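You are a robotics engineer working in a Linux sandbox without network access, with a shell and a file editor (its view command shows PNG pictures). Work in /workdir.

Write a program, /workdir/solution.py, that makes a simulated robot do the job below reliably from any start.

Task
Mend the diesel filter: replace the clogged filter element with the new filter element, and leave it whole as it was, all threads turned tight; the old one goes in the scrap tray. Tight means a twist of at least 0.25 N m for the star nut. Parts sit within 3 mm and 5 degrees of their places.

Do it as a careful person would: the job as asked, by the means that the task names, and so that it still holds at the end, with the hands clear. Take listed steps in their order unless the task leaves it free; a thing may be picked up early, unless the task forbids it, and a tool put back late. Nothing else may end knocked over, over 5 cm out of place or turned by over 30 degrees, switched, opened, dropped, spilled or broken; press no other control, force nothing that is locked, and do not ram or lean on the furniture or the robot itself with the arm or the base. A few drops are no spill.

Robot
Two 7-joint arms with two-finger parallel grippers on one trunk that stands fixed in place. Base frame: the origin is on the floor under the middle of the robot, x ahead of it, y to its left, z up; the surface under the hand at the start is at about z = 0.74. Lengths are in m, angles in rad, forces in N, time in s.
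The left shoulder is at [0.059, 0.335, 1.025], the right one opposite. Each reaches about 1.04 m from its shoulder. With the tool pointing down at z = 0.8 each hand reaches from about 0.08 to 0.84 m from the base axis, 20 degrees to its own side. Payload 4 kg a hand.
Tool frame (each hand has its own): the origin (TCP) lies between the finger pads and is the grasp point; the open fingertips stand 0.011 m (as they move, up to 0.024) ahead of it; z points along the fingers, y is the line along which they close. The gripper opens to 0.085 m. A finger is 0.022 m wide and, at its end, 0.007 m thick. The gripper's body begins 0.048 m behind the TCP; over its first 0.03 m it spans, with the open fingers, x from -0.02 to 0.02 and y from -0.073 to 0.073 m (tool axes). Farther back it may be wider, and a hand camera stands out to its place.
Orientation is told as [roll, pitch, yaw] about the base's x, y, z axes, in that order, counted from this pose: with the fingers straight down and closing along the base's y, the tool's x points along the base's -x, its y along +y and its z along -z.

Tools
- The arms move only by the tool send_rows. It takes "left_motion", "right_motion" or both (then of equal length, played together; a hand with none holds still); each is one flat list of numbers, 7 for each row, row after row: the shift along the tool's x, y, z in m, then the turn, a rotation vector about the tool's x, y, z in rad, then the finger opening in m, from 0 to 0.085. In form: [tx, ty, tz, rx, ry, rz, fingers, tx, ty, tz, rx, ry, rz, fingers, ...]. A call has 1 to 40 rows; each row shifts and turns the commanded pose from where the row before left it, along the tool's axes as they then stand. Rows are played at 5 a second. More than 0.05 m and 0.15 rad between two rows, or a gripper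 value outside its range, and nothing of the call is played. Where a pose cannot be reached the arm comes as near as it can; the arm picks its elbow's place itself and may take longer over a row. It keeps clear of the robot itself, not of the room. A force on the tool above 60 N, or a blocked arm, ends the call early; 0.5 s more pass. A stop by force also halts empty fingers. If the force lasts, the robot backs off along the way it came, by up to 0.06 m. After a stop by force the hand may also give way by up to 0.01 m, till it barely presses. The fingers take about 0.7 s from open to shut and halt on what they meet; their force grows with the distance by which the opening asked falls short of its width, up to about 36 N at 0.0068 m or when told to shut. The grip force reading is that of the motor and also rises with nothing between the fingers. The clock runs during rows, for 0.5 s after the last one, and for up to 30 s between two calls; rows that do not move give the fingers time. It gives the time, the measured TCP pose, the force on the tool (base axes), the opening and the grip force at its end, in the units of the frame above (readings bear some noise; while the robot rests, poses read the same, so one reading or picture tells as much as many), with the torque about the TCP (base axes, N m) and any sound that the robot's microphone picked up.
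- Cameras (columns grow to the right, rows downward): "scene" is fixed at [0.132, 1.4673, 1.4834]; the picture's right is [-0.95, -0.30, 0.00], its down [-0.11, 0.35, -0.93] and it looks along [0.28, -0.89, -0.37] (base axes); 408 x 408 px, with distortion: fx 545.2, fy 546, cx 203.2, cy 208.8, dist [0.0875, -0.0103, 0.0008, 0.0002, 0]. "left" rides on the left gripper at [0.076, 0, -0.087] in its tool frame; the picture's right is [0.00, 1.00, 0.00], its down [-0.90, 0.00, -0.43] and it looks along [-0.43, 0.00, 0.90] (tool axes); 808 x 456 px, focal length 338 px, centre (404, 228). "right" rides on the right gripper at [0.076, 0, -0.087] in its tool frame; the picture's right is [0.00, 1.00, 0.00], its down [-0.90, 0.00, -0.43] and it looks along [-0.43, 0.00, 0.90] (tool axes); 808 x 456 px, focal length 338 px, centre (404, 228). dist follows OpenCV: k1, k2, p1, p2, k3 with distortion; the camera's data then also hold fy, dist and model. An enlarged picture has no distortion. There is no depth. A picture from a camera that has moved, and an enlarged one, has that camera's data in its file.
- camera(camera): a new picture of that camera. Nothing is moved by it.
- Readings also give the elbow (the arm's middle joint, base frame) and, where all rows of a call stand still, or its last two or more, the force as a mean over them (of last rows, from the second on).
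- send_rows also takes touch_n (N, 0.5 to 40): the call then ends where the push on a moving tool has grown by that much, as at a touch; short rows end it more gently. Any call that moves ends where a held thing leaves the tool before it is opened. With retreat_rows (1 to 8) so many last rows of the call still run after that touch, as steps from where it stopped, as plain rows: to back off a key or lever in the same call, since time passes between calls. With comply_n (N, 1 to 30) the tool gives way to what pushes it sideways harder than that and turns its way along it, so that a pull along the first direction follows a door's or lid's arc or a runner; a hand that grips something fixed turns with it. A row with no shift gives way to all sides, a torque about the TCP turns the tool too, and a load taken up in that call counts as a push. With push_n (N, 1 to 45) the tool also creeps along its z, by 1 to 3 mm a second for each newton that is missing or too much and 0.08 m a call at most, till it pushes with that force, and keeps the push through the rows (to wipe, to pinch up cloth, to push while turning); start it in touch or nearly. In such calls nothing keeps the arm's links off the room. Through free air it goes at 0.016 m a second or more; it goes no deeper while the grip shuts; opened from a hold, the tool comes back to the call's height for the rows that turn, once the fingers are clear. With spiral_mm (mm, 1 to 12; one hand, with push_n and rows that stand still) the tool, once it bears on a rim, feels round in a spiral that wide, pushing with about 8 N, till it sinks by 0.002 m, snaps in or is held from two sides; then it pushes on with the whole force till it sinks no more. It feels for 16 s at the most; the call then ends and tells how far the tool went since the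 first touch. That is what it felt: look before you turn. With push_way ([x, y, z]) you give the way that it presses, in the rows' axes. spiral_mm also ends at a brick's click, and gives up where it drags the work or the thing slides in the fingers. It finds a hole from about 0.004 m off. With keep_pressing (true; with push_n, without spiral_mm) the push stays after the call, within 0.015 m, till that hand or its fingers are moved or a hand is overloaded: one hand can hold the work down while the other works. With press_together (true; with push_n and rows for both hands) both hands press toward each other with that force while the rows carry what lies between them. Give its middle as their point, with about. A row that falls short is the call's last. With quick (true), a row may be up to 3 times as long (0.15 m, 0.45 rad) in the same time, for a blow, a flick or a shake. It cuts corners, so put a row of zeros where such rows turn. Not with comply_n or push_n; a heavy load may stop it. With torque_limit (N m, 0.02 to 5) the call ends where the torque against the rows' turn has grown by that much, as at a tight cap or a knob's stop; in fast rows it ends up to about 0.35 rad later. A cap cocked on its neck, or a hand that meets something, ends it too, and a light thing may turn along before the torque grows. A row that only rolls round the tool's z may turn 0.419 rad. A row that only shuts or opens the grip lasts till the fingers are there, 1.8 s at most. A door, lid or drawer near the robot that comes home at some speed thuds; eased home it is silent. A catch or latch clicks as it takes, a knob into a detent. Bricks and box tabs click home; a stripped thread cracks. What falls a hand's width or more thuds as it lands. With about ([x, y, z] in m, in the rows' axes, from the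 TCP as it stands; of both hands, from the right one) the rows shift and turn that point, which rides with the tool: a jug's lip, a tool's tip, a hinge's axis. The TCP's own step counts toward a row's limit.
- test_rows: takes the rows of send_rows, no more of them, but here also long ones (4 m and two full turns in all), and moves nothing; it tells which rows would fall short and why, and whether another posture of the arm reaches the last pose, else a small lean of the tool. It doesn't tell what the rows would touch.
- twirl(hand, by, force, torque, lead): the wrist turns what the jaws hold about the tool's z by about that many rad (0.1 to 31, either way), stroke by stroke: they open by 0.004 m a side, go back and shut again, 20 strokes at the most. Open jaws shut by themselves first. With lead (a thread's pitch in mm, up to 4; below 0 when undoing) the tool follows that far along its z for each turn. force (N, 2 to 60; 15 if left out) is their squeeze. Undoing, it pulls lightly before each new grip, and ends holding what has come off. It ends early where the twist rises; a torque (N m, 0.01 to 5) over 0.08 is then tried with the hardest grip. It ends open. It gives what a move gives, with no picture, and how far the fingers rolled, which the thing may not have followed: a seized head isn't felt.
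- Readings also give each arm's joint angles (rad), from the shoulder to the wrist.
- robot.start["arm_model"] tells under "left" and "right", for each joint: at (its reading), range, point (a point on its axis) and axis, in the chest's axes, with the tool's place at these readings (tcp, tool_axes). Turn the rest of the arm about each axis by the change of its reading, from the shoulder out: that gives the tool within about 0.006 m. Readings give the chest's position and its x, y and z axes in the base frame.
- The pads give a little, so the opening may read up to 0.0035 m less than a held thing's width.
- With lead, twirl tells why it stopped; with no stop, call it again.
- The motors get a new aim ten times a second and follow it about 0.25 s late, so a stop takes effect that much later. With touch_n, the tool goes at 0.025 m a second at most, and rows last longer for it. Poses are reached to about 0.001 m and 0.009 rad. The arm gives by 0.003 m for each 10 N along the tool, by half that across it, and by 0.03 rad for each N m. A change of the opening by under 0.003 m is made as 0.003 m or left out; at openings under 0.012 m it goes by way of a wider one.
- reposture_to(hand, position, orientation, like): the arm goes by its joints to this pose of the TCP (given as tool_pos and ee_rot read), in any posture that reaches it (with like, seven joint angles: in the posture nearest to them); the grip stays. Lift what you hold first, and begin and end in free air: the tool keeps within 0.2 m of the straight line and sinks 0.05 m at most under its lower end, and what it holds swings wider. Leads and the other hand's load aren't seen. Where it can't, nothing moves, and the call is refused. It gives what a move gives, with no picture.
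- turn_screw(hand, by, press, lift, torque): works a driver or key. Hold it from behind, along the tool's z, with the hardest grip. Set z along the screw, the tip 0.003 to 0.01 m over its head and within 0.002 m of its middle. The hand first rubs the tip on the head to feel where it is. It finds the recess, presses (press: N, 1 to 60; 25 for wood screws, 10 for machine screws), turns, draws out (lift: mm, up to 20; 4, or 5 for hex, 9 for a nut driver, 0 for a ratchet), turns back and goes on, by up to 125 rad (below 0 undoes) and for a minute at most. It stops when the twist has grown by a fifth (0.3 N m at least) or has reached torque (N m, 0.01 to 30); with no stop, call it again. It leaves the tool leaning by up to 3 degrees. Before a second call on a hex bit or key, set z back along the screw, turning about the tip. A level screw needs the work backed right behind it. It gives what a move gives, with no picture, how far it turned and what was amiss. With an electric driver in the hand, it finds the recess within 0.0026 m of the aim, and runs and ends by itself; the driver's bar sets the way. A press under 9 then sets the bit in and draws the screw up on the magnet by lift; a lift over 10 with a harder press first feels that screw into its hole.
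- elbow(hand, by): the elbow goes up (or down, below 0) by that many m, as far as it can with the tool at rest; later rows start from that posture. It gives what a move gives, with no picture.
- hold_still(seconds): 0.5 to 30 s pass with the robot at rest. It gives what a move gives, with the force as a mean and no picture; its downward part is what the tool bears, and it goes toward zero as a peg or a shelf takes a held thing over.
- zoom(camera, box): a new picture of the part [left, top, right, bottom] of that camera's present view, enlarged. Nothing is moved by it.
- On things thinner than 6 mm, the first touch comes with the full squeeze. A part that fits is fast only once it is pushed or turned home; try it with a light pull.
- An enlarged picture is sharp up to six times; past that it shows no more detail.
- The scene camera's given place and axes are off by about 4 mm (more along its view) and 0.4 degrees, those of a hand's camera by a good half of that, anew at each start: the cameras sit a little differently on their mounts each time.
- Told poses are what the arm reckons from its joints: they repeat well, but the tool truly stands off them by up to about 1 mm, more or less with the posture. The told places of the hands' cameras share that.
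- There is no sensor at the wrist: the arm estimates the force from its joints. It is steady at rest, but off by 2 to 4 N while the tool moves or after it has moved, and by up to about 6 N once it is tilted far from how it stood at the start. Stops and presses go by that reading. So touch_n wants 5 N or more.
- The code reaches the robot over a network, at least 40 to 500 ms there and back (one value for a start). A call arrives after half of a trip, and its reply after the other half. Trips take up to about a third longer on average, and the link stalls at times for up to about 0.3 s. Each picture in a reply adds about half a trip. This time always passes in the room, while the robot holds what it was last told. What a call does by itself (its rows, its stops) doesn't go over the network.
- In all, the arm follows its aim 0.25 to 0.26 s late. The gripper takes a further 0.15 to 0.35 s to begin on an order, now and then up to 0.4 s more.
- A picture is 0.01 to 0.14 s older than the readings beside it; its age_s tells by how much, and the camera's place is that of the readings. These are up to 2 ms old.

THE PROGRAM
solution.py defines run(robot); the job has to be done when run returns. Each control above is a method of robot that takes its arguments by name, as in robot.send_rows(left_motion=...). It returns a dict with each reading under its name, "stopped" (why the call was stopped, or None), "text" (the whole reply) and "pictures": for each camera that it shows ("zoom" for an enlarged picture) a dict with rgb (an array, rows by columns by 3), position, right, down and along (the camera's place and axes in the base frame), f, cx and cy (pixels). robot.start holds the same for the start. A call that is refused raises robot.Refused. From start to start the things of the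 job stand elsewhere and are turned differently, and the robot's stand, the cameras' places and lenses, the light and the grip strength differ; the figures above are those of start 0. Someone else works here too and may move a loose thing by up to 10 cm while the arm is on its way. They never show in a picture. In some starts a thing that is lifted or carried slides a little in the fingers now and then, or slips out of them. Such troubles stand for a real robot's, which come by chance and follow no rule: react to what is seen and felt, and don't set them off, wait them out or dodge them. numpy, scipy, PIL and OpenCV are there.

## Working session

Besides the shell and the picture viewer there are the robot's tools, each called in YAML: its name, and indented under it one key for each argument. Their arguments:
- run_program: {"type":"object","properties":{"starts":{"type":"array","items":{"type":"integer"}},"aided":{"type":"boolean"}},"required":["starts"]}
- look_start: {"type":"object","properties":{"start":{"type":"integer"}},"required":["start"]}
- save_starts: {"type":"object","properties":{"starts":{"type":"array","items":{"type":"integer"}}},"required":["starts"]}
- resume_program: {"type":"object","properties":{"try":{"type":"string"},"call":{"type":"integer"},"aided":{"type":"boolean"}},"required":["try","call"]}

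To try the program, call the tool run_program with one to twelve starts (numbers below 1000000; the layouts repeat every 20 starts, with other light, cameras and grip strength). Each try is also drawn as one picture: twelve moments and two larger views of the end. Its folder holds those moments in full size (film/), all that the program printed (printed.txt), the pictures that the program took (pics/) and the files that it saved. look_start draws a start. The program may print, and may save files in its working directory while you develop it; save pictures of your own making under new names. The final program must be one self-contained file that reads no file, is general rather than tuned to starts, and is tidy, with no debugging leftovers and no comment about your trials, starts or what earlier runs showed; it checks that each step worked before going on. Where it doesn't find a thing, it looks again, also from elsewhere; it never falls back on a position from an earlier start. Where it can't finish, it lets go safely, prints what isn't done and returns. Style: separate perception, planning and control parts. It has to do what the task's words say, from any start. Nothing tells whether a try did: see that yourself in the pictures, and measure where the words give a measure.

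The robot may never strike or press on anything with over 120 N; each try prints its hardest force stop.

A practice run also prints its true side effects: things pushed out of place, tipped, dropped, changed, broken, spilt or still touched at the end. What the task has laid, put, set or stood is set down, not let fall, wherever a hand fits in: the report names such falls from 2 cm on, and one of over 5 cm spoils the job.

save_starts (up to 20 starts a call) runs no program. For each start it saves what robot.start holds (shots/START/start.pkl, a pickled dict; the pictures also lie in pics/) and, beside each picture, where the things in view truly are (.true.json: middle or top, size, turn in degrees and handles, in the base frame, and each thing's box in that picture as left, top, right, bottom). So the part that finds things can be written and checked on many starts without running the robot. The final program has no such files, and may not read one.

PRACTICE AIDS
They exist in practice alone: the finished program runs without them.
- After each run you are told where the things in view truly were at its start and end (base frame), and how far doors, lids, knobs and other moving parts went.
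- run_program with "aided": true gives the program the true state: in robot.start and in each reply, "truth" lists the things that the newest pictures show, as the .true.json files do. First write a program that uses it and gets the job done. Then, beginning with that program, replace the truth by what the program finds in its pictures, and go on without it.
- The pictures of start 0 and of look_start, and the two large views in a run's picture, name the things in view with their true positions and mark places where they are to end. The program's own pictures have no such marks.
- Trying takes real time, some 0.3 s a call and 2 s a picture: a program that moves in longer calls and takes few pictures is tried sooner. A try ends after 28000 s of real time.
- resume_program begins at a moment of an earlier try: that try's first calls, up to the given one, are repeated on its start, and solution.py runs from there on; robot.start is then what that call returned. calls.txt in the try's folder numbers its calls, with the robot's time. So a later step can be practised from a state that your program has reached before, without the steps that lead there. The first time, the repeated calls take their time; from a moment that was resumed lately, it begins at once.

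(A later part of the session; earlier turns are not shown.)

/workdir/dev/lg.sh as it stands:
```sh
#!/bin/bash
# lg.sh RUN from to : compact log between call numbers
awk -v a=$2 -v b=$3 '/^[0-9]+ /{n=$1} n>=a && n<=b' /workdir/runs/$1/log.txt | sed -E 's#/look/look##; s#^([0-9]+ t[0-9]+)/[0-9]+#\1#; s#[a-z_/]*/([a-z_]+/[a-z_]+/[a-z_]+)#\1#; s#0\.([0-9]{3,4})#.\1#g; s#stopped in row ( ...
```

run_program:
  starts: [72,73,74,75,76,77,78,79,40,46,47,49]
  aided: true

```text
start 72: the program ran to its end; ended at 315 s after 95 calls; force stops 0; side effects: none; picture: runs/031_start72/film.png
truly, at the start (base frame, m): new filter element middle [0.64, 0.31, 0.792], turned 180.0 degrees; filter dome middle [0.635, 0.02, 0.863], turned -90.0 degrees; star nut middle [0.635, 0.019, 0.918], turned -90.0 degrees; filter scrap top [0.635, -0.245, 0.756], turned -90.0 degrees
truly, at the end (base frame, m): new filter element middle [0.64, 0.31, 0.792], turned 180.0 degrees; filter dome middle [0.635, 0.02, 0.863], turned -90.0 degrees; filter scrap top [0.635, -0.245, 0.756], turned -90.0 degrees; scrap tray middle [0.635, -0.245, 0.767], turned -90.0 degrees; diesel filter bowl middle [0.635, 0.02, 0.834], turned -90.0 degrees
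Trying again: a part slipped out of the fingers.
Stopped: the star nut was not found. Not done: take off the star nut; take off the dome; take off the pressure plate with its spring; put the clogged element in the scrap tray; fit the new element; fit the pressure plate; see that the spring sits on the pressure plate; fit the dome; screw the star nut tight; check that the clogged element is still in the tray.

start 73: the program ran to its end; ended at 780 s after 342 calls; force stops 0; side effects: none; picture: runs/031_start73/film.png
truly, at the start (base frame, m): new filter element middle [0.501, 0.063, 0.792], turned -48.0 degrees; filter dome middle [0.535, -0.08, 0.863], turned -90.0 degrees; star nut middle [0.535, -0.08, 0.918], turned -90.0 degrees; filter scrap top [0.535, -0.345, 0.756], turned -90.0 degrees; diesel filter bowl middle [0.535, -0.08, 0.834], turned -90.0 degrees; scrap tray middle [0.535, -0.345, 0.767], turned -90.0 degrees; filter job board middle [0.605, -0.08, 0.746], turned -90.0 degrees
truly, at the end (base frame, m): filter dome middle [0.538, -0.079, 0.863], turned -90.0 degrees; star nut middle [0.538, -0.08, 0.918], turned -7.0 degrees; clogged filter element middle [0.528, -0.334, 0.796], turned -104.0 degrees; filter scrap top [0.536, -0.345, 0.756], turned -90.0 degrees; diesel filter bowl middle [0.538, -0.079, 0.834], turned -91.0 degrees; scrap tray middle [0.536, -0.345, 0.767], turned -90.0 degrees; filter job board middle [0.606, -0.08, 0.746], turned -90.0 degrees
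Trying again: a part slipped out of the fingers.
The filter is mended.

start 74: the program ran to its end; ended at 658 s after 307 calls; force stops 0; side effects: none; picture: runs/031_start74/film.png
truly, at the start (base frame, m): new filter element middle [0.588, 0.256, 0.792], turned 107.0 degrees; filter dome middle [0.585, -0.03, 0.863], turned -90.0 degrees; star nut middle [0.585, -0.03, 0.918], turned -90.0 degrees; filter scrap top [0.585, -0.295, 0.756], turned -90.0 degrees; diesel filter bowl middle [0.585, -0.03, 0.834], turned -90.0 degrees; scrap tray middle [0.585, -0.295, 0.767], turned -90.0 degrees
truly, at the end (base frame, m): filter dome middle [0.583, -0.029, 0.863], turned -93.0 degrees; star nut middle [0.584, -0.03, 0.918], turned -41.0 degrees; clogged filter element middle [0.59, -0.286, 0.796], turned -104.0 degrees; filter scrap top [0.585, -0.295, 0.756], turned -90.0 degrees; diesel filter bowl middle [0.583, -0.029, 0.834], turned -94.0 degrees; scrap tray middle [0.585, -0.295, 0.767], turned -90.0 degrees; filter job board middle [0.655, -0.03, 0.746], turned -90.0 degrees
Trying again: the new element isn't between the fingers.
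Trying again: a part slipped out of the fingers.
The filter is mended.

start 75: the program ran to its end; ended at 926 s after 404 calls; force stops 0; side effects: none; picture: runs/031_start75/film.png
truly, at the start (base frame, m): new filter element middle [0.45, 0.202, 0.792], turned -20.0 degrees; filter dome middle [0.535, 0.02, 0.863], turned -90.0 degrees; star nut middle [0.535, 0.019, 0.918], turned -90.0 degrees; filter scrap top [0.535, -0.245, 0.756], turned -90.0 degrees; scrap tray middle [0.535, -0.245, 0.767], turned -90.0 degrees; diesel filter bowl middle [0.535, 0.02, 0.834], turned -90.0 degrees
truly, at the end (base frame, m): filter dome middle [0.535, 0.02, 0.863], turned -87.0 degrees; star nut middle [0.535, 0.02, 0.918], turned 180.0 degrees; clogged filter element middle [0.527, -0.237, 0.796], turned -107.0 degrees; filter scrap top [0.535, -0.245, 0.756], turned -90.0 degrees; scrap tray middle [0.535, -0.245, 0.767], turned -90.0 degrees; diesel filter bowl middle [0.535, 0.02, 0.834], turned -90.0 degrees; filter job board middle [0.605, 0.02, 0.746], turned -90.0 degrees
Trying again: a part slipped out of the fingers.
Trying again: a part slipped out of the fingers.
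Trying again: a part slipped out of the fingers.
Trying again: a part slipped out of the fingers.
The filter is mended.

start 76: the program ran to its end; ended at 426 s after 210 calls; force stops 0; side effects: none; picture: runs/031_start76/film.png
truly, at the start (base frame, m): new filter element middle [0.543, 0.237, 0.792], turned 156.0 degrees; filter dome middle [0.585, 0.02, 0.863], turned -90.0 degrees; star nut middle [0.585, 0.02, 0.918], turned -90.0 degrees; filter scrap top [0.585, -0.245, 0.756], turned -90.0 degrees; scrap tray middle [0.585, -0.245, 0.767], turned -90.0 degrees; diesel filter bowl middle [0.585, 0.02, 0.834], turned -90.0 degrees
truly, at the end (base frame, m): new filter element middle [0.585, 0.02, 0.818], turned 139.0 degrees; pressure plate middle [0.585, 0.019, 0.864], turned -140.0 degrees; filter spring middle [0.684, 0.344, 0.764], turned -16.0 degrees; filter dome middle [0.424, 0.021, 0.782], turned -100.0 degrees; star nut middle [0.646, 0.182, 0.764], turned 72.0 degrees; clogged filter element middle [0.59, -0.236, 0.796], turned -106.0 degrees; filter scrap top [0.585, -0.245, 0.756], turned -90.0 degrees
Trying again: a part slipped out of the fingers.
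Stopped: the spring lies where the hand can't take it. Not done: see that the spring sits on the pressure plate; fit the dome; screw the star nut tight; check that the clogged element is still in the tray.

start 77: the program ran to its end; ended at 583 s after 291 calls; force stops 0; side effects: none; picture: runs/031_start77/film.png
truly, at the start (base frame, m): new filter element middle [0.473, 0.338, 0.792], turned -75.0 degrees; filter dome middle [0.535, 0.07, 0.863], turned -90.0 degrees; star nut middle [0.535, 0.069, 0.918], turned -90.0 degrees; filter scrap top [0.535, -0.195, 0.756], turned -90.0 degrees; diesel filter bowl middle [0.535, 0.07, 0.834], turned -90.0 degrees; scrap tray middle [0.535, -0.195, 0.767], turned -90.0 degrees; filter job board middle [0.605, 0.07, 0.746], turned -90.0 degrees
truly, at the end (base frame, m): filter dome middle [0.535, 0.07, 0.863], turned -89.0 degrees; star nut middle [0.536, 0.07, 0.918], turned 6.0 degrees; clogged filter element middle [0.538, -0.186, 0.796], turned -108.0 degrees; filter scrap top [0.536, -0.195, 0.756], turned -90.0 degrees; scrap tray middle [0.536, -0.195, 0.767], turned -90.0 degrees; diesel filter bowl middle [0.536, 0.07, 0.834], turned -90.0 degrees; filter job board middle [0.606, 0.07, 0.746], turned -90.0 degrees
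Trying again: a part slipped out of the fingers.
Trying again: a part slipped out of the fingers.
The filter is mended.

start 78: the program ran to its end; ended at 501 s after 252 calls; force stops 0; side effects: none; picture: runs/031_start78/film.png
truly, at the start (base frame, m): new filter element middle [0.589, 0.23, 0.792], turned 152.0 degrees; filter dome middle [0.585, 0.07, 0.863], turned -90.0 degrees; star nut middle [0.585, 0.069, 0.918], turned -90.0 degrees; filter scrap top [0.585, -0.195, 0.756], turned -90.0 degrees; diesel filter bowl middle [0.585, 0.07, 0.834], turned -90.0 degrees
truly, at the end (base frame, m): filter dome middle [0.584, 0.07, 0.863], turned -90.0 degrees; star nut middle [0.585, 0.07, 0.918], turned 41.0 degrees; clogged filter element middle [0.571, -0.187, 0.796], turned -96.0 degrees; filter scrap top [0.591, -0.195, 0.756], turned -91.0 degrees; scrap tray middle [0.591, -0.195, 0.767], turned -91.0 degrees; diesel filter bowl middle [0.584, 0.07, 0.834], turned -90.0 degrees; filter job board middle [0.655, 0.07, 0.746], turned -90.0 degrees
Trying again: a part slipped out of the fingers.
The filter is mended.

start 79: the program ran to its end; ended at 459 s after 255 calls; force stops 0; side effects: none; picture: runs/031_start79/film.png
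truly, at the start (base frame, m): new filter element middle [0.472, 0.217, 0.792], turned 71.0 degrees; filter dome middle [0.535, 0.02, 0.863], turned -90.0 degrees; star nut middle [0.535, 0.019, 0.918], turned -90.0 degrees; filter scrap top [0.535, -0.245, 0.756], turned -90.0 degrees
truly, at the end (base frame, m): new filter element middle [0.535, 0.02, 0.818], turned 53.0 degrees; pressure plate middle [0.536, 0.02, 0.864], turned -91.0 degrees; filter spring middle [0.536, 0.019, 0.875], turned -93.0 degrees; filter dome middle [0.375, 0.019, 0.782], turned -101.0 degrees; star nut middle [0.583, 0.202, 0.764], turned 73.0 degrees; clogged filter element middle [0.526, -0.236, 0.796], turned -107.0 degrees; filter scrap top [0.535, -0.245, 0.756], turned -90.0 degrees; diesel filter bowl middle [0.535, 0.02, 0.834], turned -90.0 degrees; filter job board middle [0.605, 0.02, 0.746], turned -90.0 degrees; scrap tray middle [0.535, -0.245, 0.767], turned -90.0 degrees; diesel filter leaflet middle [0.885, 0.02, 0.873], turned -90.0 degrees
Trying again: a part slipped out of the fingers.
Trying again: the spring isn't between the fingers.
Trying again: the spring isn't between the fingers.
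Trying again: the spring isn't between the fingers.
Trying again: the spring isn't between the fingers.
Trying again: the spring isn't between the fingers.
Stopped: the spring isn't between the fingers. Not done: see that the spring sits on the pressure plate; fit the dome; screw the star nut tight; check that the clogged element is still in the tray.

start 40: the program ran to its end; ended at 995 s after 402 calls; force stops 0; side effects: none; picture: runs/031_start40/film.png
truly, at the start (base frame, m): new filter element middle [0.512, 0.211, 0.792], turned 2.0 degrees; filter dome middle [0.585, 0.07, 0.863], turned -90.0 degrees; star nut middle [0.585, 0.069, 0.918], turned -90.0 degrees; filter scrap top [0.585, -0.195, 0.756], turned -90.0 degrees; scrap tray middle [0.585, -0.195, 0.767], turned -90.0 degrees; diesel filter bowl middle [0.585, 0.07, 0.834], turned -90.0 degrees; filter job board middle [0.655, 0.07, 0.746], turned -90.0 degrees
truly, at the end (base frame, m): filter dome middle [0.584, 0.071, 0.863], turned -90.0 degrees; star nut middle [0.585, 0.071, 0.918], turned 43.0 degrees; clogged filter element middle [0.578, -0.187, 0.796], turned 85.0 degrees; filter scrap top [0.585, -0.196, 0.756], turned -90.0 degrees; scrap tray middle [0.585, -0.196, 0.767], turned -90.0 degrees; diesel filter bowl middle [0.585, 0.071, 0.834], turned -90.0 degrees; filter job board middle [0.655, 0.07, 0.746], turned -90.0 degrees
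Trying again: a part slipped out of the fingers.
Trying again: the hand didn't get above the clogged element.
The filter is mended.

start 46: the program ran to its end; ended at 649 s after 297 calls; force stops 0; side effects: none; picture: runs/031_start46/film.png
truly, at the start (base frame, m): new filter element middle [0.494, 0.304, 0.792], turned -121.0 degrees; filter dome middle [0.535, 0.02, 0.863], turned -90.0 degrees; star nut middle [0.535, 0.019, 0.918], turned -90.0 degrees; filter scrap top [0.535, -0.245, 0.756], turned -90.0 degrees; diesel filter bowl middle [0.535, 0.02, 0.834], turned -90.0 degrees; filter job board middle [0.605, 0.02, 0.746], turned -90.0 degrees
truly, at the end (base frame, m): new filter element middle [0.535, 0.02, 0.818], turned -155.0 degrees; pressure plate middle [0.536, 0.019, 0.864], turned -86.0 degrees; filter spring middle [0.536, 0.02, 0.875], turned -87.0 degrees; filter dome middle [0.241, -0.138, 0.782], turned 8.0 degrees; star nut middle [0.546, 0.202, 0.764], turned 15.0 degrees; clogged filter element middle [0.529, -0.236, 0.796], turned -105.0 degrees; filter scrap top [0.535, -0.245, 0.756], turned -90.0 degrees
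Trying again: a part slipped out of the fingers.
Trying again: a part slipped out of the fingers.
Trying again: the fingers met something on the way to the dome.
Trying again: the fingers met something on the way to the dome.
Trying again: the fingers met something on the way to the dome.
Trying again: the fingers met something on the way to the dome.
Stopped: the dome lies where the hand can't take it. Not done: fit the dome; screw the star nut tight; check that the clogged element is still in the tray.

start 47: the program ran to its end; ended at 690 s after 300 calls; force stops 0; side effects: none; picture: runs/031_start47/film.png
truly, at the start (base frame, m): new filter element middle [0.609, 0.276, 0.792], turned -80.0 degrees; filter dome middle [0.635, 0.12, 0.863], turned -90.0 degrees; star nut middle [0.635, 0.119, 0.918], turned -90.0 degrees; filter scrap top [0.635, -0.145, 0.756], turned -90.0 degrees
truly, at the end (base frame, m): filter dome middle [0.635, 0.119, 0.863], turned 150.0 degrees; star nut middle [0.635, 0.12, 0.918], turned 46.0 degrees; clogged filter element middle [0.638, -0.137, 0.796], turned -110.0 degrees; filter scrap top [0.635, -0.145, 0.756], turned -90.0 degrees; scrap tray middle [0.635, -0.145, 0.767], turned -90.0 degrees; diesel filter bowl middle [0.635, 0.12, 0.834], turned -90.0 degrees; filter job board middle [0.705, 0.12, 0.746], turned -90.0 degrees
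Trying again: a part slipped out of the fingers.
The filter is mended.

start 49: the program ran to its end; ended at 542 s after 251 calls; force stops 0; side effects: none; picture: runs/031_start49/film.png
truly, at the start (base frame, m): new filter element middle [0.544, 0.329, 0.792], turned -35.0 degrees; filter dome middle [0.585, 0.07, 0.863], turned -90.0 degrees; star nut middle [0.585, 0.069, 0.918], turned -90.0 degrees; filter scrap top [0.585, -0.195, 0.756], turned -90.0 degrees; scrap tray middle [0.585, -0.195, 0.767], turned -90.0 degrees; diesel filter bowl middle [0.585, 0.07, 0.834], turned -90.0 degrees
truly, at the end (base frame, m): filter dome middle [0.585, 0.069, 0.863], turned -90.0 degrees; star nut middle [0.584, 0.07, 0.918], turned 152.0 degrees; clogged filter element middle [0.59, -0.187, 0.796], turned -108.0 degrees; filter scrap top [0.585, -0.196, 0.756], turned -90.0 degrees; scrap tray middle [0.585, -0.196, 0.767], turned -90.0 degrees; diesel filter bowl middle [0.585, 0.069, 0.834], turned -90.0 degrees; filter job board middle [0.655, 0.069, 0.746], turned -90.0 degrees
Trying again: a part slipped out of the fingers.
The filter is mended.
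```

```bash
cd /workdir; grep -n "INJECT\|>>>" runs/031_start72/log.txt | cut -c1-100; grep "T star nut" runs/031_start72/log.txt | tail -4; n=$(grep -B3 INJECT runs/031_start72/log.txt | grep -oE '^[0-9]+' | tail -1); dev/lg.sh 031_start72 $((n-1)) $((n+40)) 150 | grep -v NONE | head -70
```

```text
86:INJECT star nut 3
89:>>> Trying again: a part slipped out of the fingers.
142:>>> Stopped: the star nut was not found. Not done: take off the star nut; take off the dome; tak
      T star nut 0.634 0.02 0.912 -163.0 0
      T star nut 0.635 0.02 0.913 125.0 0
INJECT star nut 3
      T star nut 0.165 0.022 0.061 -53.0 51
54 t153 unscrew/thread_holds/feel 5 {'touch_n': 5.0} p .6330 .0183 .9500 r -1.255 F 3.9 -1.6 -1.6 Mz 0.24 w .0395 j7 -2.122 j13 0.7 0.8
55 t154 pick/draw_off_stud/feel 3 {'touch_n': 12.0} p .6332 .0191 .9651 r -1.255 F 2.2 -1.6 -1.7 Mz 0.28 w .0395 j7 -2.136 j13 0.7 0.8
INJECT star nut 3
56 t156 carry/travel/move 7  p .4926 .0192 .8624 r -1.375 F 0.8 -2.1 2.4 Mz 0.23 w .049 j7 -1.908 j13 1.1 0.8 heard: thud
57 t158 carry/travel/move 1  p .4923 .0190 .8628 r -1.382 F 1.3 -2.0 2.6 Mz 0.21 w 0.0 j7 -1.902 j13 1.1 0.8 heard: thud
>>> Trying again: a part slipped out of the fingers.
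58 t160 regroup/set_fingers 1  p .4923 .0190 .8628 r -1.382 F 1.2 -1.9 2.5 Mz 0.21 w .0847 j7 -1.902 j13 1.1 0.8
59 t161 regroup/wait hold_still {'seconds': 1.0} p .4923 .0190 .8628 r -1.382 F 1.3 -1.8 2.6 Mz 0.2 w .0847 j7 -1.902 j13 1.1 0.8
60 t163 regroup/rise_to/move 6  p .4921 .0185 .9706 r -1.383 F 1.2 -1.7 0.1 Mz 0.16 w .0847 j7 -1.979 j13 1.1 0.9
61 t167 follow_filter/travel/move 18  p .5967 .0393 1.0815 r .000 .106 2.641 F 1.2 -1.3 0.1 Mz 0.07 w .0847 j7 .127 j13 0.6 0.4
62 zoom #14 regroup/follow_filter
  T star nut .165 .022 .061 -53.0 51
  locate filter bowl 0.8s .6334 .0184 .7535 yaw 0.1 lean 0.0 moved 0.0 -0.5 1.5 m 102 err -1.6 -1.6 1.5
63 t170 tour/travel/move 5  p .4927 .0191 1.0807 r 2.513 F 2.1 0.3 0.4 Mz 0.1 w .0847 j7 .122 j13 0.8 0.3
64 camera #15 regroup/search/scan
  locate star nut 0.6s .5975 .0184 .7844 yaw -179.2 lean 89.9 moved 116.5 -1.0 26.0 m 38 err 420.0 -3.8 723.4
65 zoom #16 regroup/search/scan
66 t180 tour/travel/move 12  p .4935 .0195 1.0303 r 1.020 F 1.0 -1.0 1.4 Mz 0.27 w .0847 j7 1.518 j13 0.6 0.0
67 camera #17 regroup/search/scan
  locate star nut 0.8s .6375 -.0144 .7683 yaw -111.3 lean 62.0 moved 153.0 -33.8 21.0 m 16 err 468.5 -46.7 713.1
  locate star nut 0.9s .6344 -.0460 .7706 yaw 128.5 lean 62.4 moved 150.9 -65.4 22.5 m 15 err 467.0 -57.2 715.4
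68 t191 tour/travel/move 23  p .4936 .0193 1.0298 r -2.263 F 4.3 -0.3 0.6 Mz 0.37 w .0847 j7 -1.222 j13 1.0 0.7
69 camera #18 regroup/search/scan
70 t199 tour/travel/move 11  p .4992 .1007 1.0803 r 2.657 F 1.9 -2.5 -1.5 Mz 0.19 w .0847 j7 .155 j13 0.7 0.4
71 camera #19 regroup/search/scan
72 t207 tour/travel/move 12  p .4995 .1002 1.0299 r 1.150 F 1.0 0.1 0.4 Mz 0.22 w .0847 j7 1.553 j13 0.5 0.1
73 camera #20 regroup/search/scan
74 t217 tour/travel/move 23  p .4991 .1000 1.0298 r -2.129 F 1.5 0.4 -0.3 Mz 0.14 w .0847 j7 -1.19 j13 0.9 0.8
75 camera #21 regroup/search/scan
76 t224 tour/travel/move 12  p .4485 .4003 1.0798 r -2.976 F 1.9 -2.1 -0.1 Mz 0.1 w .0847 j7 .188 j13 0.4 0.7
77 camera #22 regroup/search/scan
78 t238 tour/travel/move 12  p .4483 .3998 1.0289 r 1.810 F 1.8 -0.3 0.7 Mz 0.17 w .0847 j7 1.642 j13 0.2 0.5
79 camera #23 regroup/search/scan
80 t256 tour/travel/move 23  p .4487 .3998 1.0294 r -1.475 F 2.0 -0.5 0.2 Mz 0.22 w .0847 j7 -1.126 j13 0.6 1.1
81 camera #24 regroup/search/scan
82 t268 tour/travel/move 16  p .6594 .2091 1.0803 r .002 .100 2.939 F 1.0 -0.1 1.7 Mz 0.19 w .0847 j7 .173 j13 0.4 0.5
83 camera #25 regroup/search/scan
  locate star nut 0.4s .6495 .0627 .7706 yaw -171.6 lean 48.5 moved -41.6 -137.3 11.4 m 17 err 475.1 40.0 717.9
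  locate star nut 0.4s .6151 .0676 .7710 yaw 5.7 lean 72.8 moved -74.9 -132.4 10.9 m 12 err 462.1 45.4 713.7
84 t275 tour/travel/move 13  p .6867 .2032 1.0307 r -.042 .005 1.437 F 2.9 -1.9 0.5 Mz 0.18 w .0847 j7 1.588 j13 0.3 0.3
85 camera #26 regroup/search/scan
86 t283 tour/travel/move 23  p .6865 .2033 1.0307 r .038 .000 -1.843 F 1.6 -0.5 0.7 Mz 0.31 w .0847 j7 -1.283 j13 0.4 0.8
87 camera #27 regroup/search/scan
  locate star nut 0.6s .6489 .0622 .7701 yaw 152.7 lean 55.6 moved -42.1 -137.8 10.9 m 20 err 474.0 43.1 716.2
  locate star nut 0.7s .6175 .0585 .7708 yaw 22.1 lean 76.3 moved -72.5 -141.5 10.7 m 24 err 464.1 40.0 712.7
88 t291 tour/travel/move 18  p .4505 -.1400 1.0813 r .000 .190 2.264 F 2.7 -0.5 -0.5 Mz 0.23 w .0847 j7 .117 j13 1.0 0.3
89 camera #28 regroup/search/scan
  locate star nut 0.7s .6377 -.0163 .7717 yaw -78.1 lean 53.0 moved 147.6 183.7 23.7 m 15 err 470.3 -48.0 718.3
  locate star nut 0.5s .6015 .0131 .7825 yaw -178.8 lean 93.9 moved 114.0 213.1 24.1 m 21 err 424.0 -9.8 720.6
90 zoom #29 regroup/search/scan
91 t302 tour/travel/move 14  p .4682 -.1609 1.0310 r -.150 .007 .763 F 2.6 -0.7 -1.4 Mz 0.01 w .0847 j7 1.515 j13 0.9 0.0
92 camera #30 regroup/search/scan
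  locate star nut 0.5s .6390 -.0258 .7888 yaw 48.8 lean 174.7 moved 139.0 174.2 23.8 m 22 err 473.2 -47.0 715.3
  locate star nut 0.4s .6372 -.0353 .7926 yaw 51.9 lean 156.9 moved 141.5 164.7 21.9 m 29 err 471.4 -52.4 720.1
  locate star nut 0.4s .6380 -.0250 .7695 yaw -135.6 lean 36.6 moved 147.0 175.0 22.2 m 13 err 467.8 -52.4 718.5
  locate star nut 0.4s .6495 -.0259 .7704 yaw -155.4 lean 60.2 moved 159.5 174.1 22.4 m 19 err 474.0 -50.6 715.7
93 t310 tour/travel/move 25  p .4688 -.1609 1.0317 r .152 .011 -2.515 F 1.7 -3.1 0.6 Mz 0.34 w .0847 j7 -1.3 j13 1.1 0.6
94 camera #31 regroup/search/scan
>>> Stopped: the star nut was not found. Not done: take off the star nut; take off the dome; take off the pressure plate with its spring; put the clog
95 t315 withdraw/move 4  p .4681 -.1596 1.1013 r .152 .011 -2.517 F 1.4 -1.7 -0.8 Mz 0.12 w .0847 j7 -1.351 j13 1.0 0.5
mount -3.3 -1.2 -4.6 -1.4 -1.3 1.2
```

```bash
cd /workdir; grep -n "INJECT\|>>>" runs/031_start79/log.txt | cut -c1-100; dev/lg.sh 031_start79 205 232 170 | grep -v "NONE near .* $" | head -70
```

```text
240:INJECT pressure plate 0
243:>>> Trying again: a part slipped out of the fingers.
326:>>> Trying again: the spring isn't between the fingers.
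341:>>> Trying again: the spring isn't between the fingers.
356:>>> Trying again: the spring isn't between the fingers.
371:>>> Trying again: the spring isn't between the fingers.
398:>>> Trying again: the spring isn't between the fingers.
413:>>> Stopped: the spring isn't between the fingers. Not done: see that the spring sits on the pre
205 zoom #60 pick/grasp/glance
>>> Trying again: the spring isn't between the fingers.
206 t399 regroup/set_fingers 1  p .5379 .0189 .9019 r 2.555 F 1.3 0.8 4.1 Mz -0.19 w .0848 j7 .293 j13 0.9 0.6
207 t401 regroup/wait hold_still {'seconds': 1.0} p .5379 .0189 .9019 r 2.555 F 1.4 0.7 4.1 Mz -0.19 w .0848 j7 .293 j13 0.9 0.6
208 t402 regroup/rise_to/move 4  p .5385 .0193 .9700 r 2.555 F -1.0 -0.4 2.0 Mz -0.2 w .0848 j7 .253 j13 0.8 0.6
209 t403 sight_stud/travel/move 2  p .5350 .0211 .9648 r 2.555 F -3.7 0.7 0.7 Mz -0.17 w .0848 j7 .257 j13 0.9 0.6
210 zoom #61 start_on_stud/sight_stud/sight_filter
  locate filter bowl 0.5s .5359 .0209 .7523 yaw 0.3 lean 0.0 moved 0.2 -0.1 0.3 m 197 err 0.9 0.9 0.3
211 t405 hover_over/travel/move 2  p .5357 .0215 .9746 r 2.555 F -1.0 0.0 0.6 Mz -0.15 w .0848 j7 .251 j13 0.8 0.6
212 t407 approach/hover_over/set_fingers 1  p .5355 .0214 .9746 r 2.555 F -0.9 0.0 0.6 Mz -0.14 w .0448 j7 .251 j13 0.8 0.6
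213 zoom #62 hover_over/sight/glance
  locate spring 0.1s .5386 .0188 .8687 yaw -0.0 lean 0.0 moved 2.7 -2.2 0.7 m 16 err 2.6 -0.2 6.7
214 t408 grasp/travel/move 3  p .5385 .0193 .9324 r 2.555 F -1.5 -0.4 2.9 Mz -0.16 w .0448 j7 .279 j13 0.9 0.6
215 t410 lower_round/lower_to/feel 8 {'touch_n': 6.0} p .5383 .0183 .9025 r 2.555 F -0.5 -1.0 2.8 Mz -0.04 w .0448 j7 0.29 j13 0.9 0.6
216 zoom #63 pick/grasp/glance
>>> Trying again: the spring isn't between the fingers.
217 t412 regroup/set_fingers 1  p .5384 .0185 .9025 r 2.555 F -0.4 -1.1 2.8 Mz -0.05 w .0848 j7 0.29 j13 0.9 0.6
218 t414 regroup/wait hold_still {'seconds': 1.0} p .5384 .0185 .9025 r 2.555 F -0.5 -1.2 2.8 Mz -0.04 w .0848 j7 0.29 j13 0.9 0.6
219 t415 regroup/rise_to/move 4  p .5384 .0190 .9701 r 2.555 F -1.3 0.8 2.4 Mz -0.13 w .0848 j7 0.25 j13 0.8 0.6
220 t416 sight_stud/travel/move 2  p .5356 .0210 .9650 r 2.555 F -0.6 -0.8 2.4 Mz -0.14 w .0848 j7 .255 j13 0.8 0.6
221 zoom #64 start_on_stud/sight_stud/sight_filter
  locate filter bowl 0.4s .5358 .0208 .7524 yaw 0.3 lean 0.0 moved -0.2 -0.2 0.4 m 192 err 0.8 0.8 0.4
222 t418 hover_over/travel/move 2  p .5351 .0211 .9751 r 2.555 F 0.6 0.8 1.4 Mz -0.12 w .0848 j7 0.25 j13 0.8 0.6
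223 t419 approach/hover_over/set_fingers 1  p .5351 .0210 .9752 r 2.555 F 0.7 0.7 1.5 Mz -0.12 w .0448 j7 0.25 j13 0.8 0.6
224 zoom #65 hover_over/sight/glance
  locate spring 0.1s .5383 .0192 .8677 yaw -0.0 lean 0.0 moved 2.6 -1.6 -1.0 m 16 err 2.3 0.2 5.7
225 t421 grasp/travel/move 3  p .5384 .0193 .9316 r 2.555 F -1.0 -2.0 2.6 Mz -0.07 w .0448 j7 .279 j13 0.9 0.6
226 t423 lower_round/lower_to/feel 8 {'touch_n': 6.0} p .5376 .0192 .9015 r 2.555 F -1.0 -0.4 2.7 Mz -0.05 w .0448 j7 .291 j13 0.9 0.6
227 zoom #66 pick/grasp/glance
>>> Trying again: the spring isn't between the fingers.
228 t425 regroup/set_fingers 1  p .5378 .0193 .9014 r 2.555 F -0.9 -0.5 2.6 Mz -0.05 w .0848 j7 .291 j13 0.9 0.6
229 t427 regroup/wait hold_still {'seconds': 1.0} p .5378 .0193 .9013 r 2.555 F -1.1 -0.3 2.7 Mz -0.05 w .0848 j7 .291 j13 0.9 0.6
230 t428 regroup/rise_to/move 4  p .5384 .0198 .9701 r 2.555 F -1.7 0.6 -0.3 Mz -0.08 w .0848 j7 .251 j13 0.8 0.6
231 t429 sight_stud/travel/move 2  p .5355 .0208 .9649 r 2.555 F -1.0 -0.2 3.1 Mz -0.03 w .0848 j7 .255 j13 0.8 0.6
232 zoom #67 start_on_stud/sight_stud/sight_filter
  locate filter bowl 0.4s .5359 .0211 .7524 yaw 0.3 lean 0.0 moved 0.2 0.3 0.4 m 196 err 0.9 1.1 0.4
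```

```bash
cd /workdir; echo; grep -H "left the tool" runs/*/log.txt | sed -E 's#runs/##; s#/log.txt##; s#[a-z_/]*/([a-z_]+/[a-z_]+/[a-z_]+/[a-z_]+)#\1#; s# r .* w # w #; s#j7.*stopped in#|#' | cut -c1-190
```

```text
010_start3:      ['stopped in row 4 (left hand): the held thing left the tool']
011_start4:      ['stopped in row 2 (left hand): the held thing left the tool']
012_start4:80 t202/816 park/carry/travel/move 19  p 0.4625 0.0245 0.9589 w 0.0232 | row 16 (left hand): the held thing left the tool
018_start6:171 t379/1179 enter_stud/carry/travel/move 11  p 0.3747 0.1527 0.9943 w 0.0 | row 4 (left hand): the held thing left the tool
023_start35:76 t196/435 park/carry/travel/move 10  p 0.5835 0.2181 1.0145 w 0.0 | row 6 (left hand): the held thing left the tool
027_start47:135 t309/578 put_on/lower_to_seat/lower_to/feel 40 {'touch_n': 6.0} p 0.6327 0.1208 0.9665 w 0.0429 | row 8 (left hand): the held thing left the tool
028_start62:112 t250/423 scrap/carry/travel/move 12  p 0.5340 -0.0319 1.0137 w 0.0224 | row 3 (left hand): the held thing left the tool
028_start65:130 t285/426 enter_stud/carry/travel/move 12  p 0.5052 0.0903 1.0117 w 0.0 | row 10 (left hand): the held thing left the tool
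028_start71:111 t239/397 scrap/pick/draw_off_stud/feel 30 {'touch_n': 12.0} p 0.6369 0.0708 0.8986 w 0.0448 | row 9 (left hand): the held thing left the tool
030_start75:227 t498/684 approach/stand_up/travel/move 32  p 0.3863 -0.0330 0.7888 w 0.0196 | row 32 (left hand): the held thing left the tool
030_start77:128 t282/434 enter_stud/carry/travel/move 13  p 0.4745 0.3395 0.9751 w 0.0 | row 4 (left hand): the held thing left the tool
031_start46:197 t435/671 enter_stud/carry/travel/move 10  p 0.4495 0.0199 1.0254 w 0.0 | row 7 (left hand): the held thing left the tool
031_start75:152 t334/548 enter_stud/carry/travel/move 11  p 0.5797 0.2119 0.9484 w 0.0256 | row 5 (left hand): the held thing left the tool
031_start75:221 t455/690 approach/stand_up/travel/move 37  p 0.5264 0.2163 1.0000 w 0.0281 | row 28 (left hand): the held thing left the tool
031_start75:280 t617/855 approach/stand_up/travel/move 36  p 0.5384 0.1980 0.9136 w 0.0 | row 5 (left hand): the held thing left the tool
031_start77:194 t380/593 put_on/start_on_stud/pick/move 4  p 0.3761 0.0690 0.8586 w 0.0 | row 4 (left hand): the held thing left the tool
```

```bash
cd /workdir; dev/lg.sh 031_start46 196 240 190 | grep -v "NONE near .* $" | head -90
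```

```text
196 t433 start_on_stud/pick/move 4  p .3764 .0196 .8576 r 2.359 F -2.1 -0.2 -3.0 Mz -0.2 w .032 j7 .194 j13 1.0 0.3
197 t435 carry/travel/move 10  p .4495 .0199 1.0254 r 2.449 F 0.2 0.6 0.0 Mz -0.09 w 0.0 j7 .159 j13 0.9 0.3 heard: thud STOP7 the held thing left the tool
>>> Trying again: a part slipped out of the fingers.
198 t438 regroup/set_fingers 1  p .4497 .0197 1.0253 r 2.449 F -0.8 1.3 0.4 Mz -0.25 w .085 j7 .159 j13 0.9 0.3
199 t439 regroup/wait hold_still {'seconds': 1.0} p .4497 .0197 1.0253 r 2.449 F -0.7 1.3 0.4 Mz -0.23 w .085 j7 .159 j13 0.9 0.3
200 t441 follow_filter/travel/move 5  p .5373 .0192 1.0797 r 2.559 F -0.3 0.5 -0.7 Mz -0.11 w .085 j7 .129 j13 0.7 0.4
201 zoom #57 regroup/follow_filter
  T dome .241 -.136 .782 8.0 180
  locate filter bowl 1.0s .5375 .0191 .7524 yaw -0.1 lean 0.0 moved 0.1 -0.0 0.4 m 267 err 1.5 -0.9 0.4
202 t445 tour/travel/move 5  p .4472 .0210 1.0804 r 2.457 F 0.1 -0.4 0.1 Mz -0.2 w .085 j7 .122 j13 0.9 0.3
203 camera #58 regroup/search/scan
  locate dome 0.8s .2030 -.1554 .7870 yaw 24.2 lean 96.1 moved -202.2 -176.1 -6.5 m 25 err 0.3 -1.5 0.5
  locate dome 0.7s .2433 -.1357 .8274 yaw -65.0 lean 178.5 moved -204.1 -156.4 -9.6 m 100 err 3.4 0.2 2.9
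204 zoom #59 regroup/search/scan
  locate dome 0.9s .2424 -.1363 .8269 yaw 112.0 lean 177.9 moved -2.0 -0.6 1.9 m 69 err 2.9 0.1 2.4
  locate dome 0.1s .2424 -.1363 .8270 yaw -73.1 lean 177.9 moved -0.9 -0.5 -0.4 m 66 err 2.9 0.1 2.5
205 t452 sight_stud/travel/move 5  p .5377 .0193 1.0242 r 2.554 F -0.1 0.8 -2.1 Mz -0.12 w .085 j7 .152 j13 0.7 0.4
206 zoom #60 start_on_stud/sight_stud/sight_filter
  locate filter bowl 0.4s .5375 .0192 .7520 yaw -0.1 lean 0.0 moved 0.1 0.0 0.0 m 227 err 1.5 -0.8 0.0
207 t457 hover_over/travel/move 13  p .2451 -.1354 .9744 r 1.951 F 0.6 0.2 -2.3 Mz -0.16 w .085 j7 .066 j13 1.3 0.2
208 t458 approach/hover_over/set_fingers 1  p .2455 -.1351 .9746 r 1.951 F 0.6 0.2 -2.3 Mz -0.15 w .054 j7 .066 j13 1.3 0.2
209 zoom #61 hover_over/sight/glance
  locate dome 0.5s .2428 -.1374 .8276 yaw 111.4 lean 179.6 moved 0.5 -1.1 0.7 m 75 err 1.9 -1.7 3.1
210 t463 tour/travel/move 13  p .5374 .0193 1.0802 r 2.557 F 0.3 -0.5 -1.2 Mz -0.05 w .054 j7 .134 j13 0.7 0.4
211 camera #62 approach/stand_up/free_spots
212 t468 hover_over/travel/move 13  p .2424 -.1380 .9750 r 1.939 F 0.8 -1.8 -1.9 Mz -0.02 w .054 j7 .072 j13 1.3 0.2
213 zoom #63 hover_over/sight/glance
  locate dome 0.5s .2427 -.1374 .8274 yaw 147.8 lean 179.5 moved -0.2 0.0 -0.2 m 71 err 1.7 -1.7 2.9
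214 test_rows left hand would fall short: row 7, 8 (row 7: joint 6 at its end (1 is at the shoulder); short by .003 m and 0.07 rad; another posture of the arm reaches the la
215 test_rows left hand would fall short: row 9, 10, 11, 12, 13, 14, 15, 16, 17, 18, 19, 20 (row 9: the arm would meet the other arm; short by 0.0 m and .052 rad; another po
216 test_rows left hand would fall short: row 11, 12 (row 11: joint 6 at its end (1 is at the shoulder); short by 0.0 m and .087 rad; another posture of the arm reaches the 
217 test_rows left hand would fall short: row 21, 22, 23, 24, 25 (row 21: the arm would meet the other arm; short by .014 m and 0.0 rad; no clear posture reaches the last po
218 test_rows every row is in reach
219 test_rows left hand would fall short: row 38, 39, 40 (row 38: joint 6, 7 at its end (1 is at the shoulder); short by 0.01 m and 0.0 rad; another posture of the arm reache
220 test_rows every row is in reach
221 t474 approach/stand_up/set_fingers 1  p .2427 -.1378 .9752 r 1.941 F 0.7 -1.7 -1.9 Mz 0.0 w .085 j7 .072 j13 1.3 0.2
222 t479 stand_up/travel/move 24  p .2425 -.1374 .8389 r -.003 -.750 -3.077 F 1.5 -1.2 -0.8 Mz -0.29 w .085 j7 -.578 j13 1.0 0.3
223 t483 lower_round/lower_to/feel 15 {'touch_n': 6.0} p .2431 -.1383 .7902 r .002 -.743 -3.081 F 2.2 -2.5 -1.4 Mz -0.36 w .085 j7 -.532 j13 1.0 0.2 STOP15 touch
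224 t484 lower_round/lower_to/feel 3 {'touch_n': 6.0} p .2427 -.1376 .7890 r .007 -.740 -3.082 F 0.1 -0.7 -1.3 Mz 0.0 w .085 j7 -.527 j13 1.0 0.2 STOP2 touch
>>> Trying again: the fingers met something on the way to the dome.
225 t486 regroup/wait hold_still {'seconds': 1.0} p .2427 -.1377 .7894 r .002 -.754 -3.079 F 1.4 -1.5 -1.9 Mz -0.23 w .085 j7 -.532 j13 1.0 0.2
226 t489 regroup/rise_to/move 9  p .2453 -.1382 .9705 r .002 -.750 -3.075 F 0.2 -1.2 -2.0 Mz -0.29 w .085 j7 -.749 j13 1.0 0.3
227 t492 sight_stud/travel/move 13  p .5404 .0196 1.0224 r .003 -.016 2.559 F 2.1 -0.4 0.5 Mz -0.12 w .085 j7 .134 j13 0.7 0.3
228 zoom #64 start_on_stud/sight_stud/sight_filter
  T dome 0.24 -.137 .782 8.0 180
  locate filter bowl 0.3s .5374 .0191 .7522 yaw -0.1 lean 0.0 moved -0.2 -0.1 0.2 m 212 err 1.4 -0.9 0.2
229 t497 hover_over/travel/move 13  p .2442 -.1390 .9753 r .010 -.010 1.944 F -0.7 0.7 -0.2 Mz -0.07 w .085 j7 .065 j13 1.3 0.1
230 t498 approach/hover_over/set_fingers 1  p .2447 -.1388 .9755 r .012 -.009 1.946 F -0.7 0.7 -0.2 Mz -0.08 w .054 j7 .065 j13 1.3 0.1
231 zoom #65 hover_over/sight/glance
  locate dome 0.3s .2415 -.1383 .8274 yaw 137.7 lean 179.6 moved -1.2 -0.9 -0.1 m 74 err 1.5 -1.6 2.9
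232 t503 tour/travel/move 13  p .5407 .0191 1.0780 r .007 -.010 2.562 F 0.8 1.5 -0.5 Mz -0.08 w .054 j7 .112 j13 0.7 0.3
233 camera #66 approach/stand_up/free_spots
234 t508 hover_over/travel/move 13  p .2435 -.1402 .9755 r .005 -.012 1.937 F 0.3 -1.4 -1.2 Mz -0.15 w .054 j7 .075 j13 1.3 0.1
235 zoom #67 hover_over/sight/glance
  locate dome 0.6s .2415 -.1383 .8272 yaw 105.7 lean 179.5 moved 0.1 0.0 -0.2 m 76 err 1.7 -1.6 2.7
236 test_rows left hand would fall short: row 8, 9 (row 8: joint 6 at its end (1 is at the shoulder); short by .004 m and .105 rad; another posture of the arm reaches the l
237 test_rows left hand would fall short: row 10, 11, 12, 13, 14, 15, 16, 17, 18, 19, 20, 21 (row 10: the arm would meet the other arm; short by 0.0 m and .087 rad; another 
238 test_rows every row is in reach
239 test_rows left hand would fall short: row 40 (row 40: joint 6, 7 at its end (1 is at the shoulder); short by 0.03 m and 0.0 rad; another posture of the arm reaches the la
240 test_rows every row is in reach
```

```bash
cd /workdir; dev/lg.sh 031_start76 196 210 230 | grep -v "NONE near .* $" | head -50; grep "T spring" runs/031_start76/log.txt | tail -2
```

```text
196 zoom #67 sight/search/scan
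197 t403 tour/travel/move 12  p .4504 .4002 1.0800 r -2.979 F -0.5 0.3 0.8 Mz 0.03 w .0449 j7 .202 j13 0.4 0.8
198 camera #68 sight/search/scan
199 t407 tour/travel/move 12  p .4495 .4004 1.0304 r 1.805 F -1.9 0.0 1.5 Mz -0.05 w .0449 j7 1.634 j13 0.2 0.5
200 camera #69 sight/search/scan
  locate spring 0.2s .6833 .3401 .7520 yaw -0.0 lean 0.0 moved 233.3 -59.9 12.0 m 12 err -0.7 -3.9 1.0
  locate spring 0.2s .6843 .3543 .7646 yaw -104.1 lean 88.1 moved 247.3 -45.7 13.2 m 37 err -2.9 -2.3 1.0
  locate spring 0.2s .6902 .3527 .7608 yaw 77.3 lean 91.5 moved 253.2 -47.3 9.4 m 62 err 2.6 -3.8 -3.5
  locate spring 0.2s .6823 .3276 .7611 yaw -104.7 lean 89.4 moved 245.3 -72.4 9.7 m 59 err 1.9 -3.9 -2.8
201 zoom #70 sight/search/scan
  locate spring 0.3s .6787 .3290 .7670 yaw 74.3 lean 88.2 moved 5.2 -11.2 3.6 m 29 err -1.8 -2.5 3.4
  locate spring 0.2s .6892 .3523 .7615 yaw 70.7 lean 89.2 moved 15.7 12.1 -1.9 m 30 err 1.4 -4.1 -2.3
  locate spring 0.2s .6814 .3274 .7622 yaw -108.7 lean 90.8 moved 7.8 -12.8 -1.2 m 36 err 1.1 -4.1 -2.0
  locate spring 0.0s .6923 .3528 .7574 yaw 78.1 lean 90.8 moved 2.1 0.1 -3.4 m 35 err 4.6 -3.6 -6.8
202 t412 hover_over/travel/move 11  p .6908 .3592 .9740 r -3.105 F -2.0 1.7 2.2 Mz 0.1 w .0449 j7 .244 j13 0.2 0.7
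203 zoom #71 hover_over/sight/glance
  locate spring 0.2s .6801 .3297 .7591 yaw -96.7 lean 85.1 moved -1.3 2.3 -3.1 m 30 err 0.1 -2.0 -3.8
204 t416 tour/travel/move 14  p .5851 .0183 1.0795 r 2.597 F -1.1 -1.4 1.5 Mz -0.02 w .0449 j7 .159 j13 0.7 0.6
205 camera #72 approach/stand_up/free_spots
206 t420 hover_over/travel/move 14  p .6906 .3617 .9744 r -3.102 F 0.2 -0.4 0.5 Mz 0.12 w .0449 j7 .244 j13 0.2 0.7
207 zoom #73 hover_over/sight/glance
  locate spring 0.2s .6790 .3296 .7569 yaw -99.0 lean 86.0 moved -1.1 -0.1 -2.2 m 27 err -0.9 -2.1 -6.2
>>> Stopped: the spring lies where the hand can't take it. Not done: see that the spring sits on the pressure plate; fit the dome; screw the star nut tight; check that the clogged element is still in the tray.
208 t423 withdraw/set_fingers 1  p .6906 .3613 .9746 r -3.102 F 0.2 -0.4 0.6 Mz 0.12 w .0848 j7 .244 j13 0.2 0.7
209 t424 withdraw/rise_to/move 2  p .6905 .3613 .9794 r -3.102 F -0.4 -0.7 -0.1 Mz 0.02 w .0848 j7 .241 j13 0.2 0.7
210 t426 withdraw/move 6  p .6607 .3597 1.1001 r -3.102 F 0.7 -0.1 0.9 Mz -0.1 w .0848 j7 0.18 j13 0.1 0.7
mount -1.2 1.7 1.1 -0.7 -1.5 10.0
      T spring 0.585 0.02 0.862 -90.0 0
      T spring 0.684 0.344 0.764 -16.0 90
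```

```bash
cd /workdir; grep -n "INJECT\|>>>" runs/031_start75/log.txt runs/031_start40/log.txt runs/031_start74/log.txt | cut -c1-120; dev/lg.sh 031_start75 215 224 200 | grep -v "NONE near .* $"; dev/lg.sh 031_start75 276 284 200 | grep -v "NONE near .* $"; grep -B12 "isn't between" runs/031_start74/log.txt | sed -E 's#[a-z_/]*/([a-z_]+/[a-z_]+/[a-z_]+)#\1#' | cut -c1-170
```

```text
runs/031_start75/log.txt:86:INJECT star nut 5
runs/031_start75/log.txt:89:>>> Trying again: a part slipped out of the fingers.
runs/031_start75/log.txt:252:>>> Trying again: a part slipped out of the fingers.
runs/031_start75/log.txt:365:>>> Trying again: a part slipped out of the fingers.
runs/031_start75/log.txt:454:>>> Trying again: a part slipped out of the fingers.
runs/031_start75/log.txt:642:>>> The filter is mended.
runs/031_start40/log.txt:177:INJECT clogged element 2
runs/031_start40/log.txt:180:>>> Trying again: a part slipped out of the fingers.
runs/031_start40/log.txt:292:>>> Trying again: the hand didn't get above the clogged element.
runs/031_start40/log.txt:674:>>> The filter is mended.
runs/031_start74/log.txt:206:>>> Trying again: the new element isn't between the fingers.
runs/031_start74/log.txt:341:INJECT star nut 6
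runs/031_start74/log.txt:344:>>> Trying again: a part slipped out of the fingers.
runs/031_start74/log.txt:493:>>> The filter is mended.
215 test_rows every row is in reach
216 test_rows every row is in reach
217 t442 stand_up/travel/move 26  p .4762 .2512 .8351 r -.002 -.751 1.099 F -0.8 0.7 0.6 Mz -0.07 w .062 j7 .773 j13 0.9 0.4
218 t445 lower_round/lower_to/feel 15 {'touch_n': 6.0} p .4763 .2516 .7751 r -.002 -.751 1.099 F -0.5 0.0 0.4 Mz 0.16 w .062 j7 .658 j13 1.0 0.4
219 t447 stand_up/shut_on/set_fingers 1  p .4765 .2515 .7761 r -.002 -.749 1.098 F 0.1 0.2 2.3 Mz 0.03 w .0416 j7 0.66 j13 1.0 0.4
220 t449 approach/stand_up/move 4  p .4762 .2515 .7954 r -.002 -.749 1.100 F -0.7 -1.3 0.3 Mz -0.15 w .0416 j7 .693 j13 0.9 0.4
221 t455 stand_up/travel/move 37  p .5264 .2163 1.0000 r -.004 1.018 1.885 F -3.5 1.6 0.2 Mz 0.32 w .0281 j7 2.363 j13 -0.2 0.1 heard: thud STOP28 the held thing left the tool
>>> Trying again: a part slipped out of the fingers.
222 t457 regroup/set_fingers 1  p .5264 .2164 .9999 r .000 1.017 1.888 F -3.5 1.9 -0.8 Mz 0.36 w .0853 j7 2.361 j13 -0.2 0.1
223 t459 regroup/wait hold_still {'seconds': 1.0} p .5264 .2164 .9999 r .000 1.017 1.888 F -3.6 1.8 -0.6 Mz 0.37 w .0853 j7 2.361 j13 -0.2 0.1
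224 t463 follow_filter/travel/move 14  p .5367 .0203 1.0793 r 2.562 F -1.9 1.1 1.0 Mz 0.06 w .0853 j7 .222 j13 0.8 0.6
276 t608 stand_up/travel/move 19  p .5375 .1975 .8359 r .005 -.152 1.962 F 0.1 0.4 -0.5 Mz 0.01 w .0624 j7 .742 j13 0.3 -0.0
277 t612 lower_round/lower_to/feel 16 {'touch_n': 6.0} p .5375 .1972 .7751 r .004 -.152 1.962 F 0.3 0.8 0.6 Mz 0.33 w .0624 j7 .717 j13 0.3 -0.0
278 t614 stand_up/shut_on/set_fingers 1  p .5376 .1971 .7763 r .002 -.150 1.962 F 1.1 1.4 3.2 Mz 0.2 w .0413 j7 .716 j13 0.3 -0.0
279 t616 approach/stand_up/move 4  p .5379 .1974 .7955 r .002 -.150 1.962 F 0.0 -0.4 0.9 Mz -0.01 w .0413 j7 .721 j13 0.3 -0.0
280 t617 stand_up/travel/move 36  p .5384 .1980 .9136 r .002 -.152 1.962 F 1.4 2.9 2.3 Mz 0.1 w 0.0 j7 .763 j13 0.3 -0.1 STOP5 the held thing left the tool
>>> Trying again: a part slipped out of the fingers.
281 t620 regroup/set_fingers 1  p .5385 .1977 .9137 r .002 -.154 1.960 F 0.5 3.1 2.5 Mz 0.08 w .0853 j7 .763 j13 0.3 -0.1
282 t621 regroup/wait hold_still {'seconds': 1.0} p .5385 .1977 .9137 r .002 -.154 1.960 F 0.5 3.0 2.3 Mz 0.08 w .0853 j7 .763 j13 0.3 -0.1
283 t623 regroup/rise_to/move 4  p .5383 .1974 .9702 r .002 -.151 1.960 F -1.6 0.0 0.3 Mz -0.09 w .0853 j7 .782 j13 0.3 -0.1
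284 t625 follow_filter/travel/move 8  p .5370 .0202 1.0798 r 2.559 F -0.3 2.0 0.9 Mz 0.05 w .0853 j7 .014 j13 0.6 0.0
      locate clogged element 0.2s 0.5877 -0.2866 0.7553 yaw -14.6 lean 0.0 moved 0.2 -0.1 -0.3 m 94 err -2.3 -0.6 -0.7
120 t273/491 sight_stud/travel/move 30  p 0.5837 -0.0317 1.0165 r -0.002 0.004 2.529 F 0.4 -0.1 0.0 Mz 0.03 w 0.0787 j7 0.054 j13 0.6 0.2
121 zoom #32 sight_filter/look/look
      locate filter bowl 0.4s 0.5835 -0.0313 0.7527 yaw -0.3 lean 0.0 moved -0.3 -0.3 0.7 m 176 err -1.5 -1.3 0.7
122 t277/494 hover_over/travel/move 11  p 0.5875 0.2538 0.9753 r 0.002 -0.004 2.985 F -0.3 -2.0 1.5 Mz 0.12 w 0.0787 j7 0.143 j13 0.3 0.3
123 zoom #33 glance/look/look
      locate new element 0.1s 0.5866 0.2546 0.7517 yaw -0.0 lean 0.0 moved -0.6 0.8 -0.3 m 75 err -1.4 -1.4 -0.3
124 t279/497 grasp/travel/move 6  p 0.5867 0.2546 0.8667 r 0.000 -0.004 2.985 F -1.1 -0.7 0.8 Mz 0.07 w 0.0787 j7 0.19 j13 0.3 0.3
125 t281/498 lower_round/lower_to/feel 8 {'touch_n': 6.0} p 0.5869 0.2548 0.8372 r 0.000 -0.004 2.985 F -0.6 -0.9 -1.4 Mz 0.21 w 0.0787 j7 0.199 j13 0.3 0.3
126 zoom #34 glance/look/look
      T new element 0.569 0.33 0.752 107.0 0
      locate new element 0.1s NONE near 0.5866 0.2546 0.7520 
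>>> Trying again: the new element isn't between the fingers.
```

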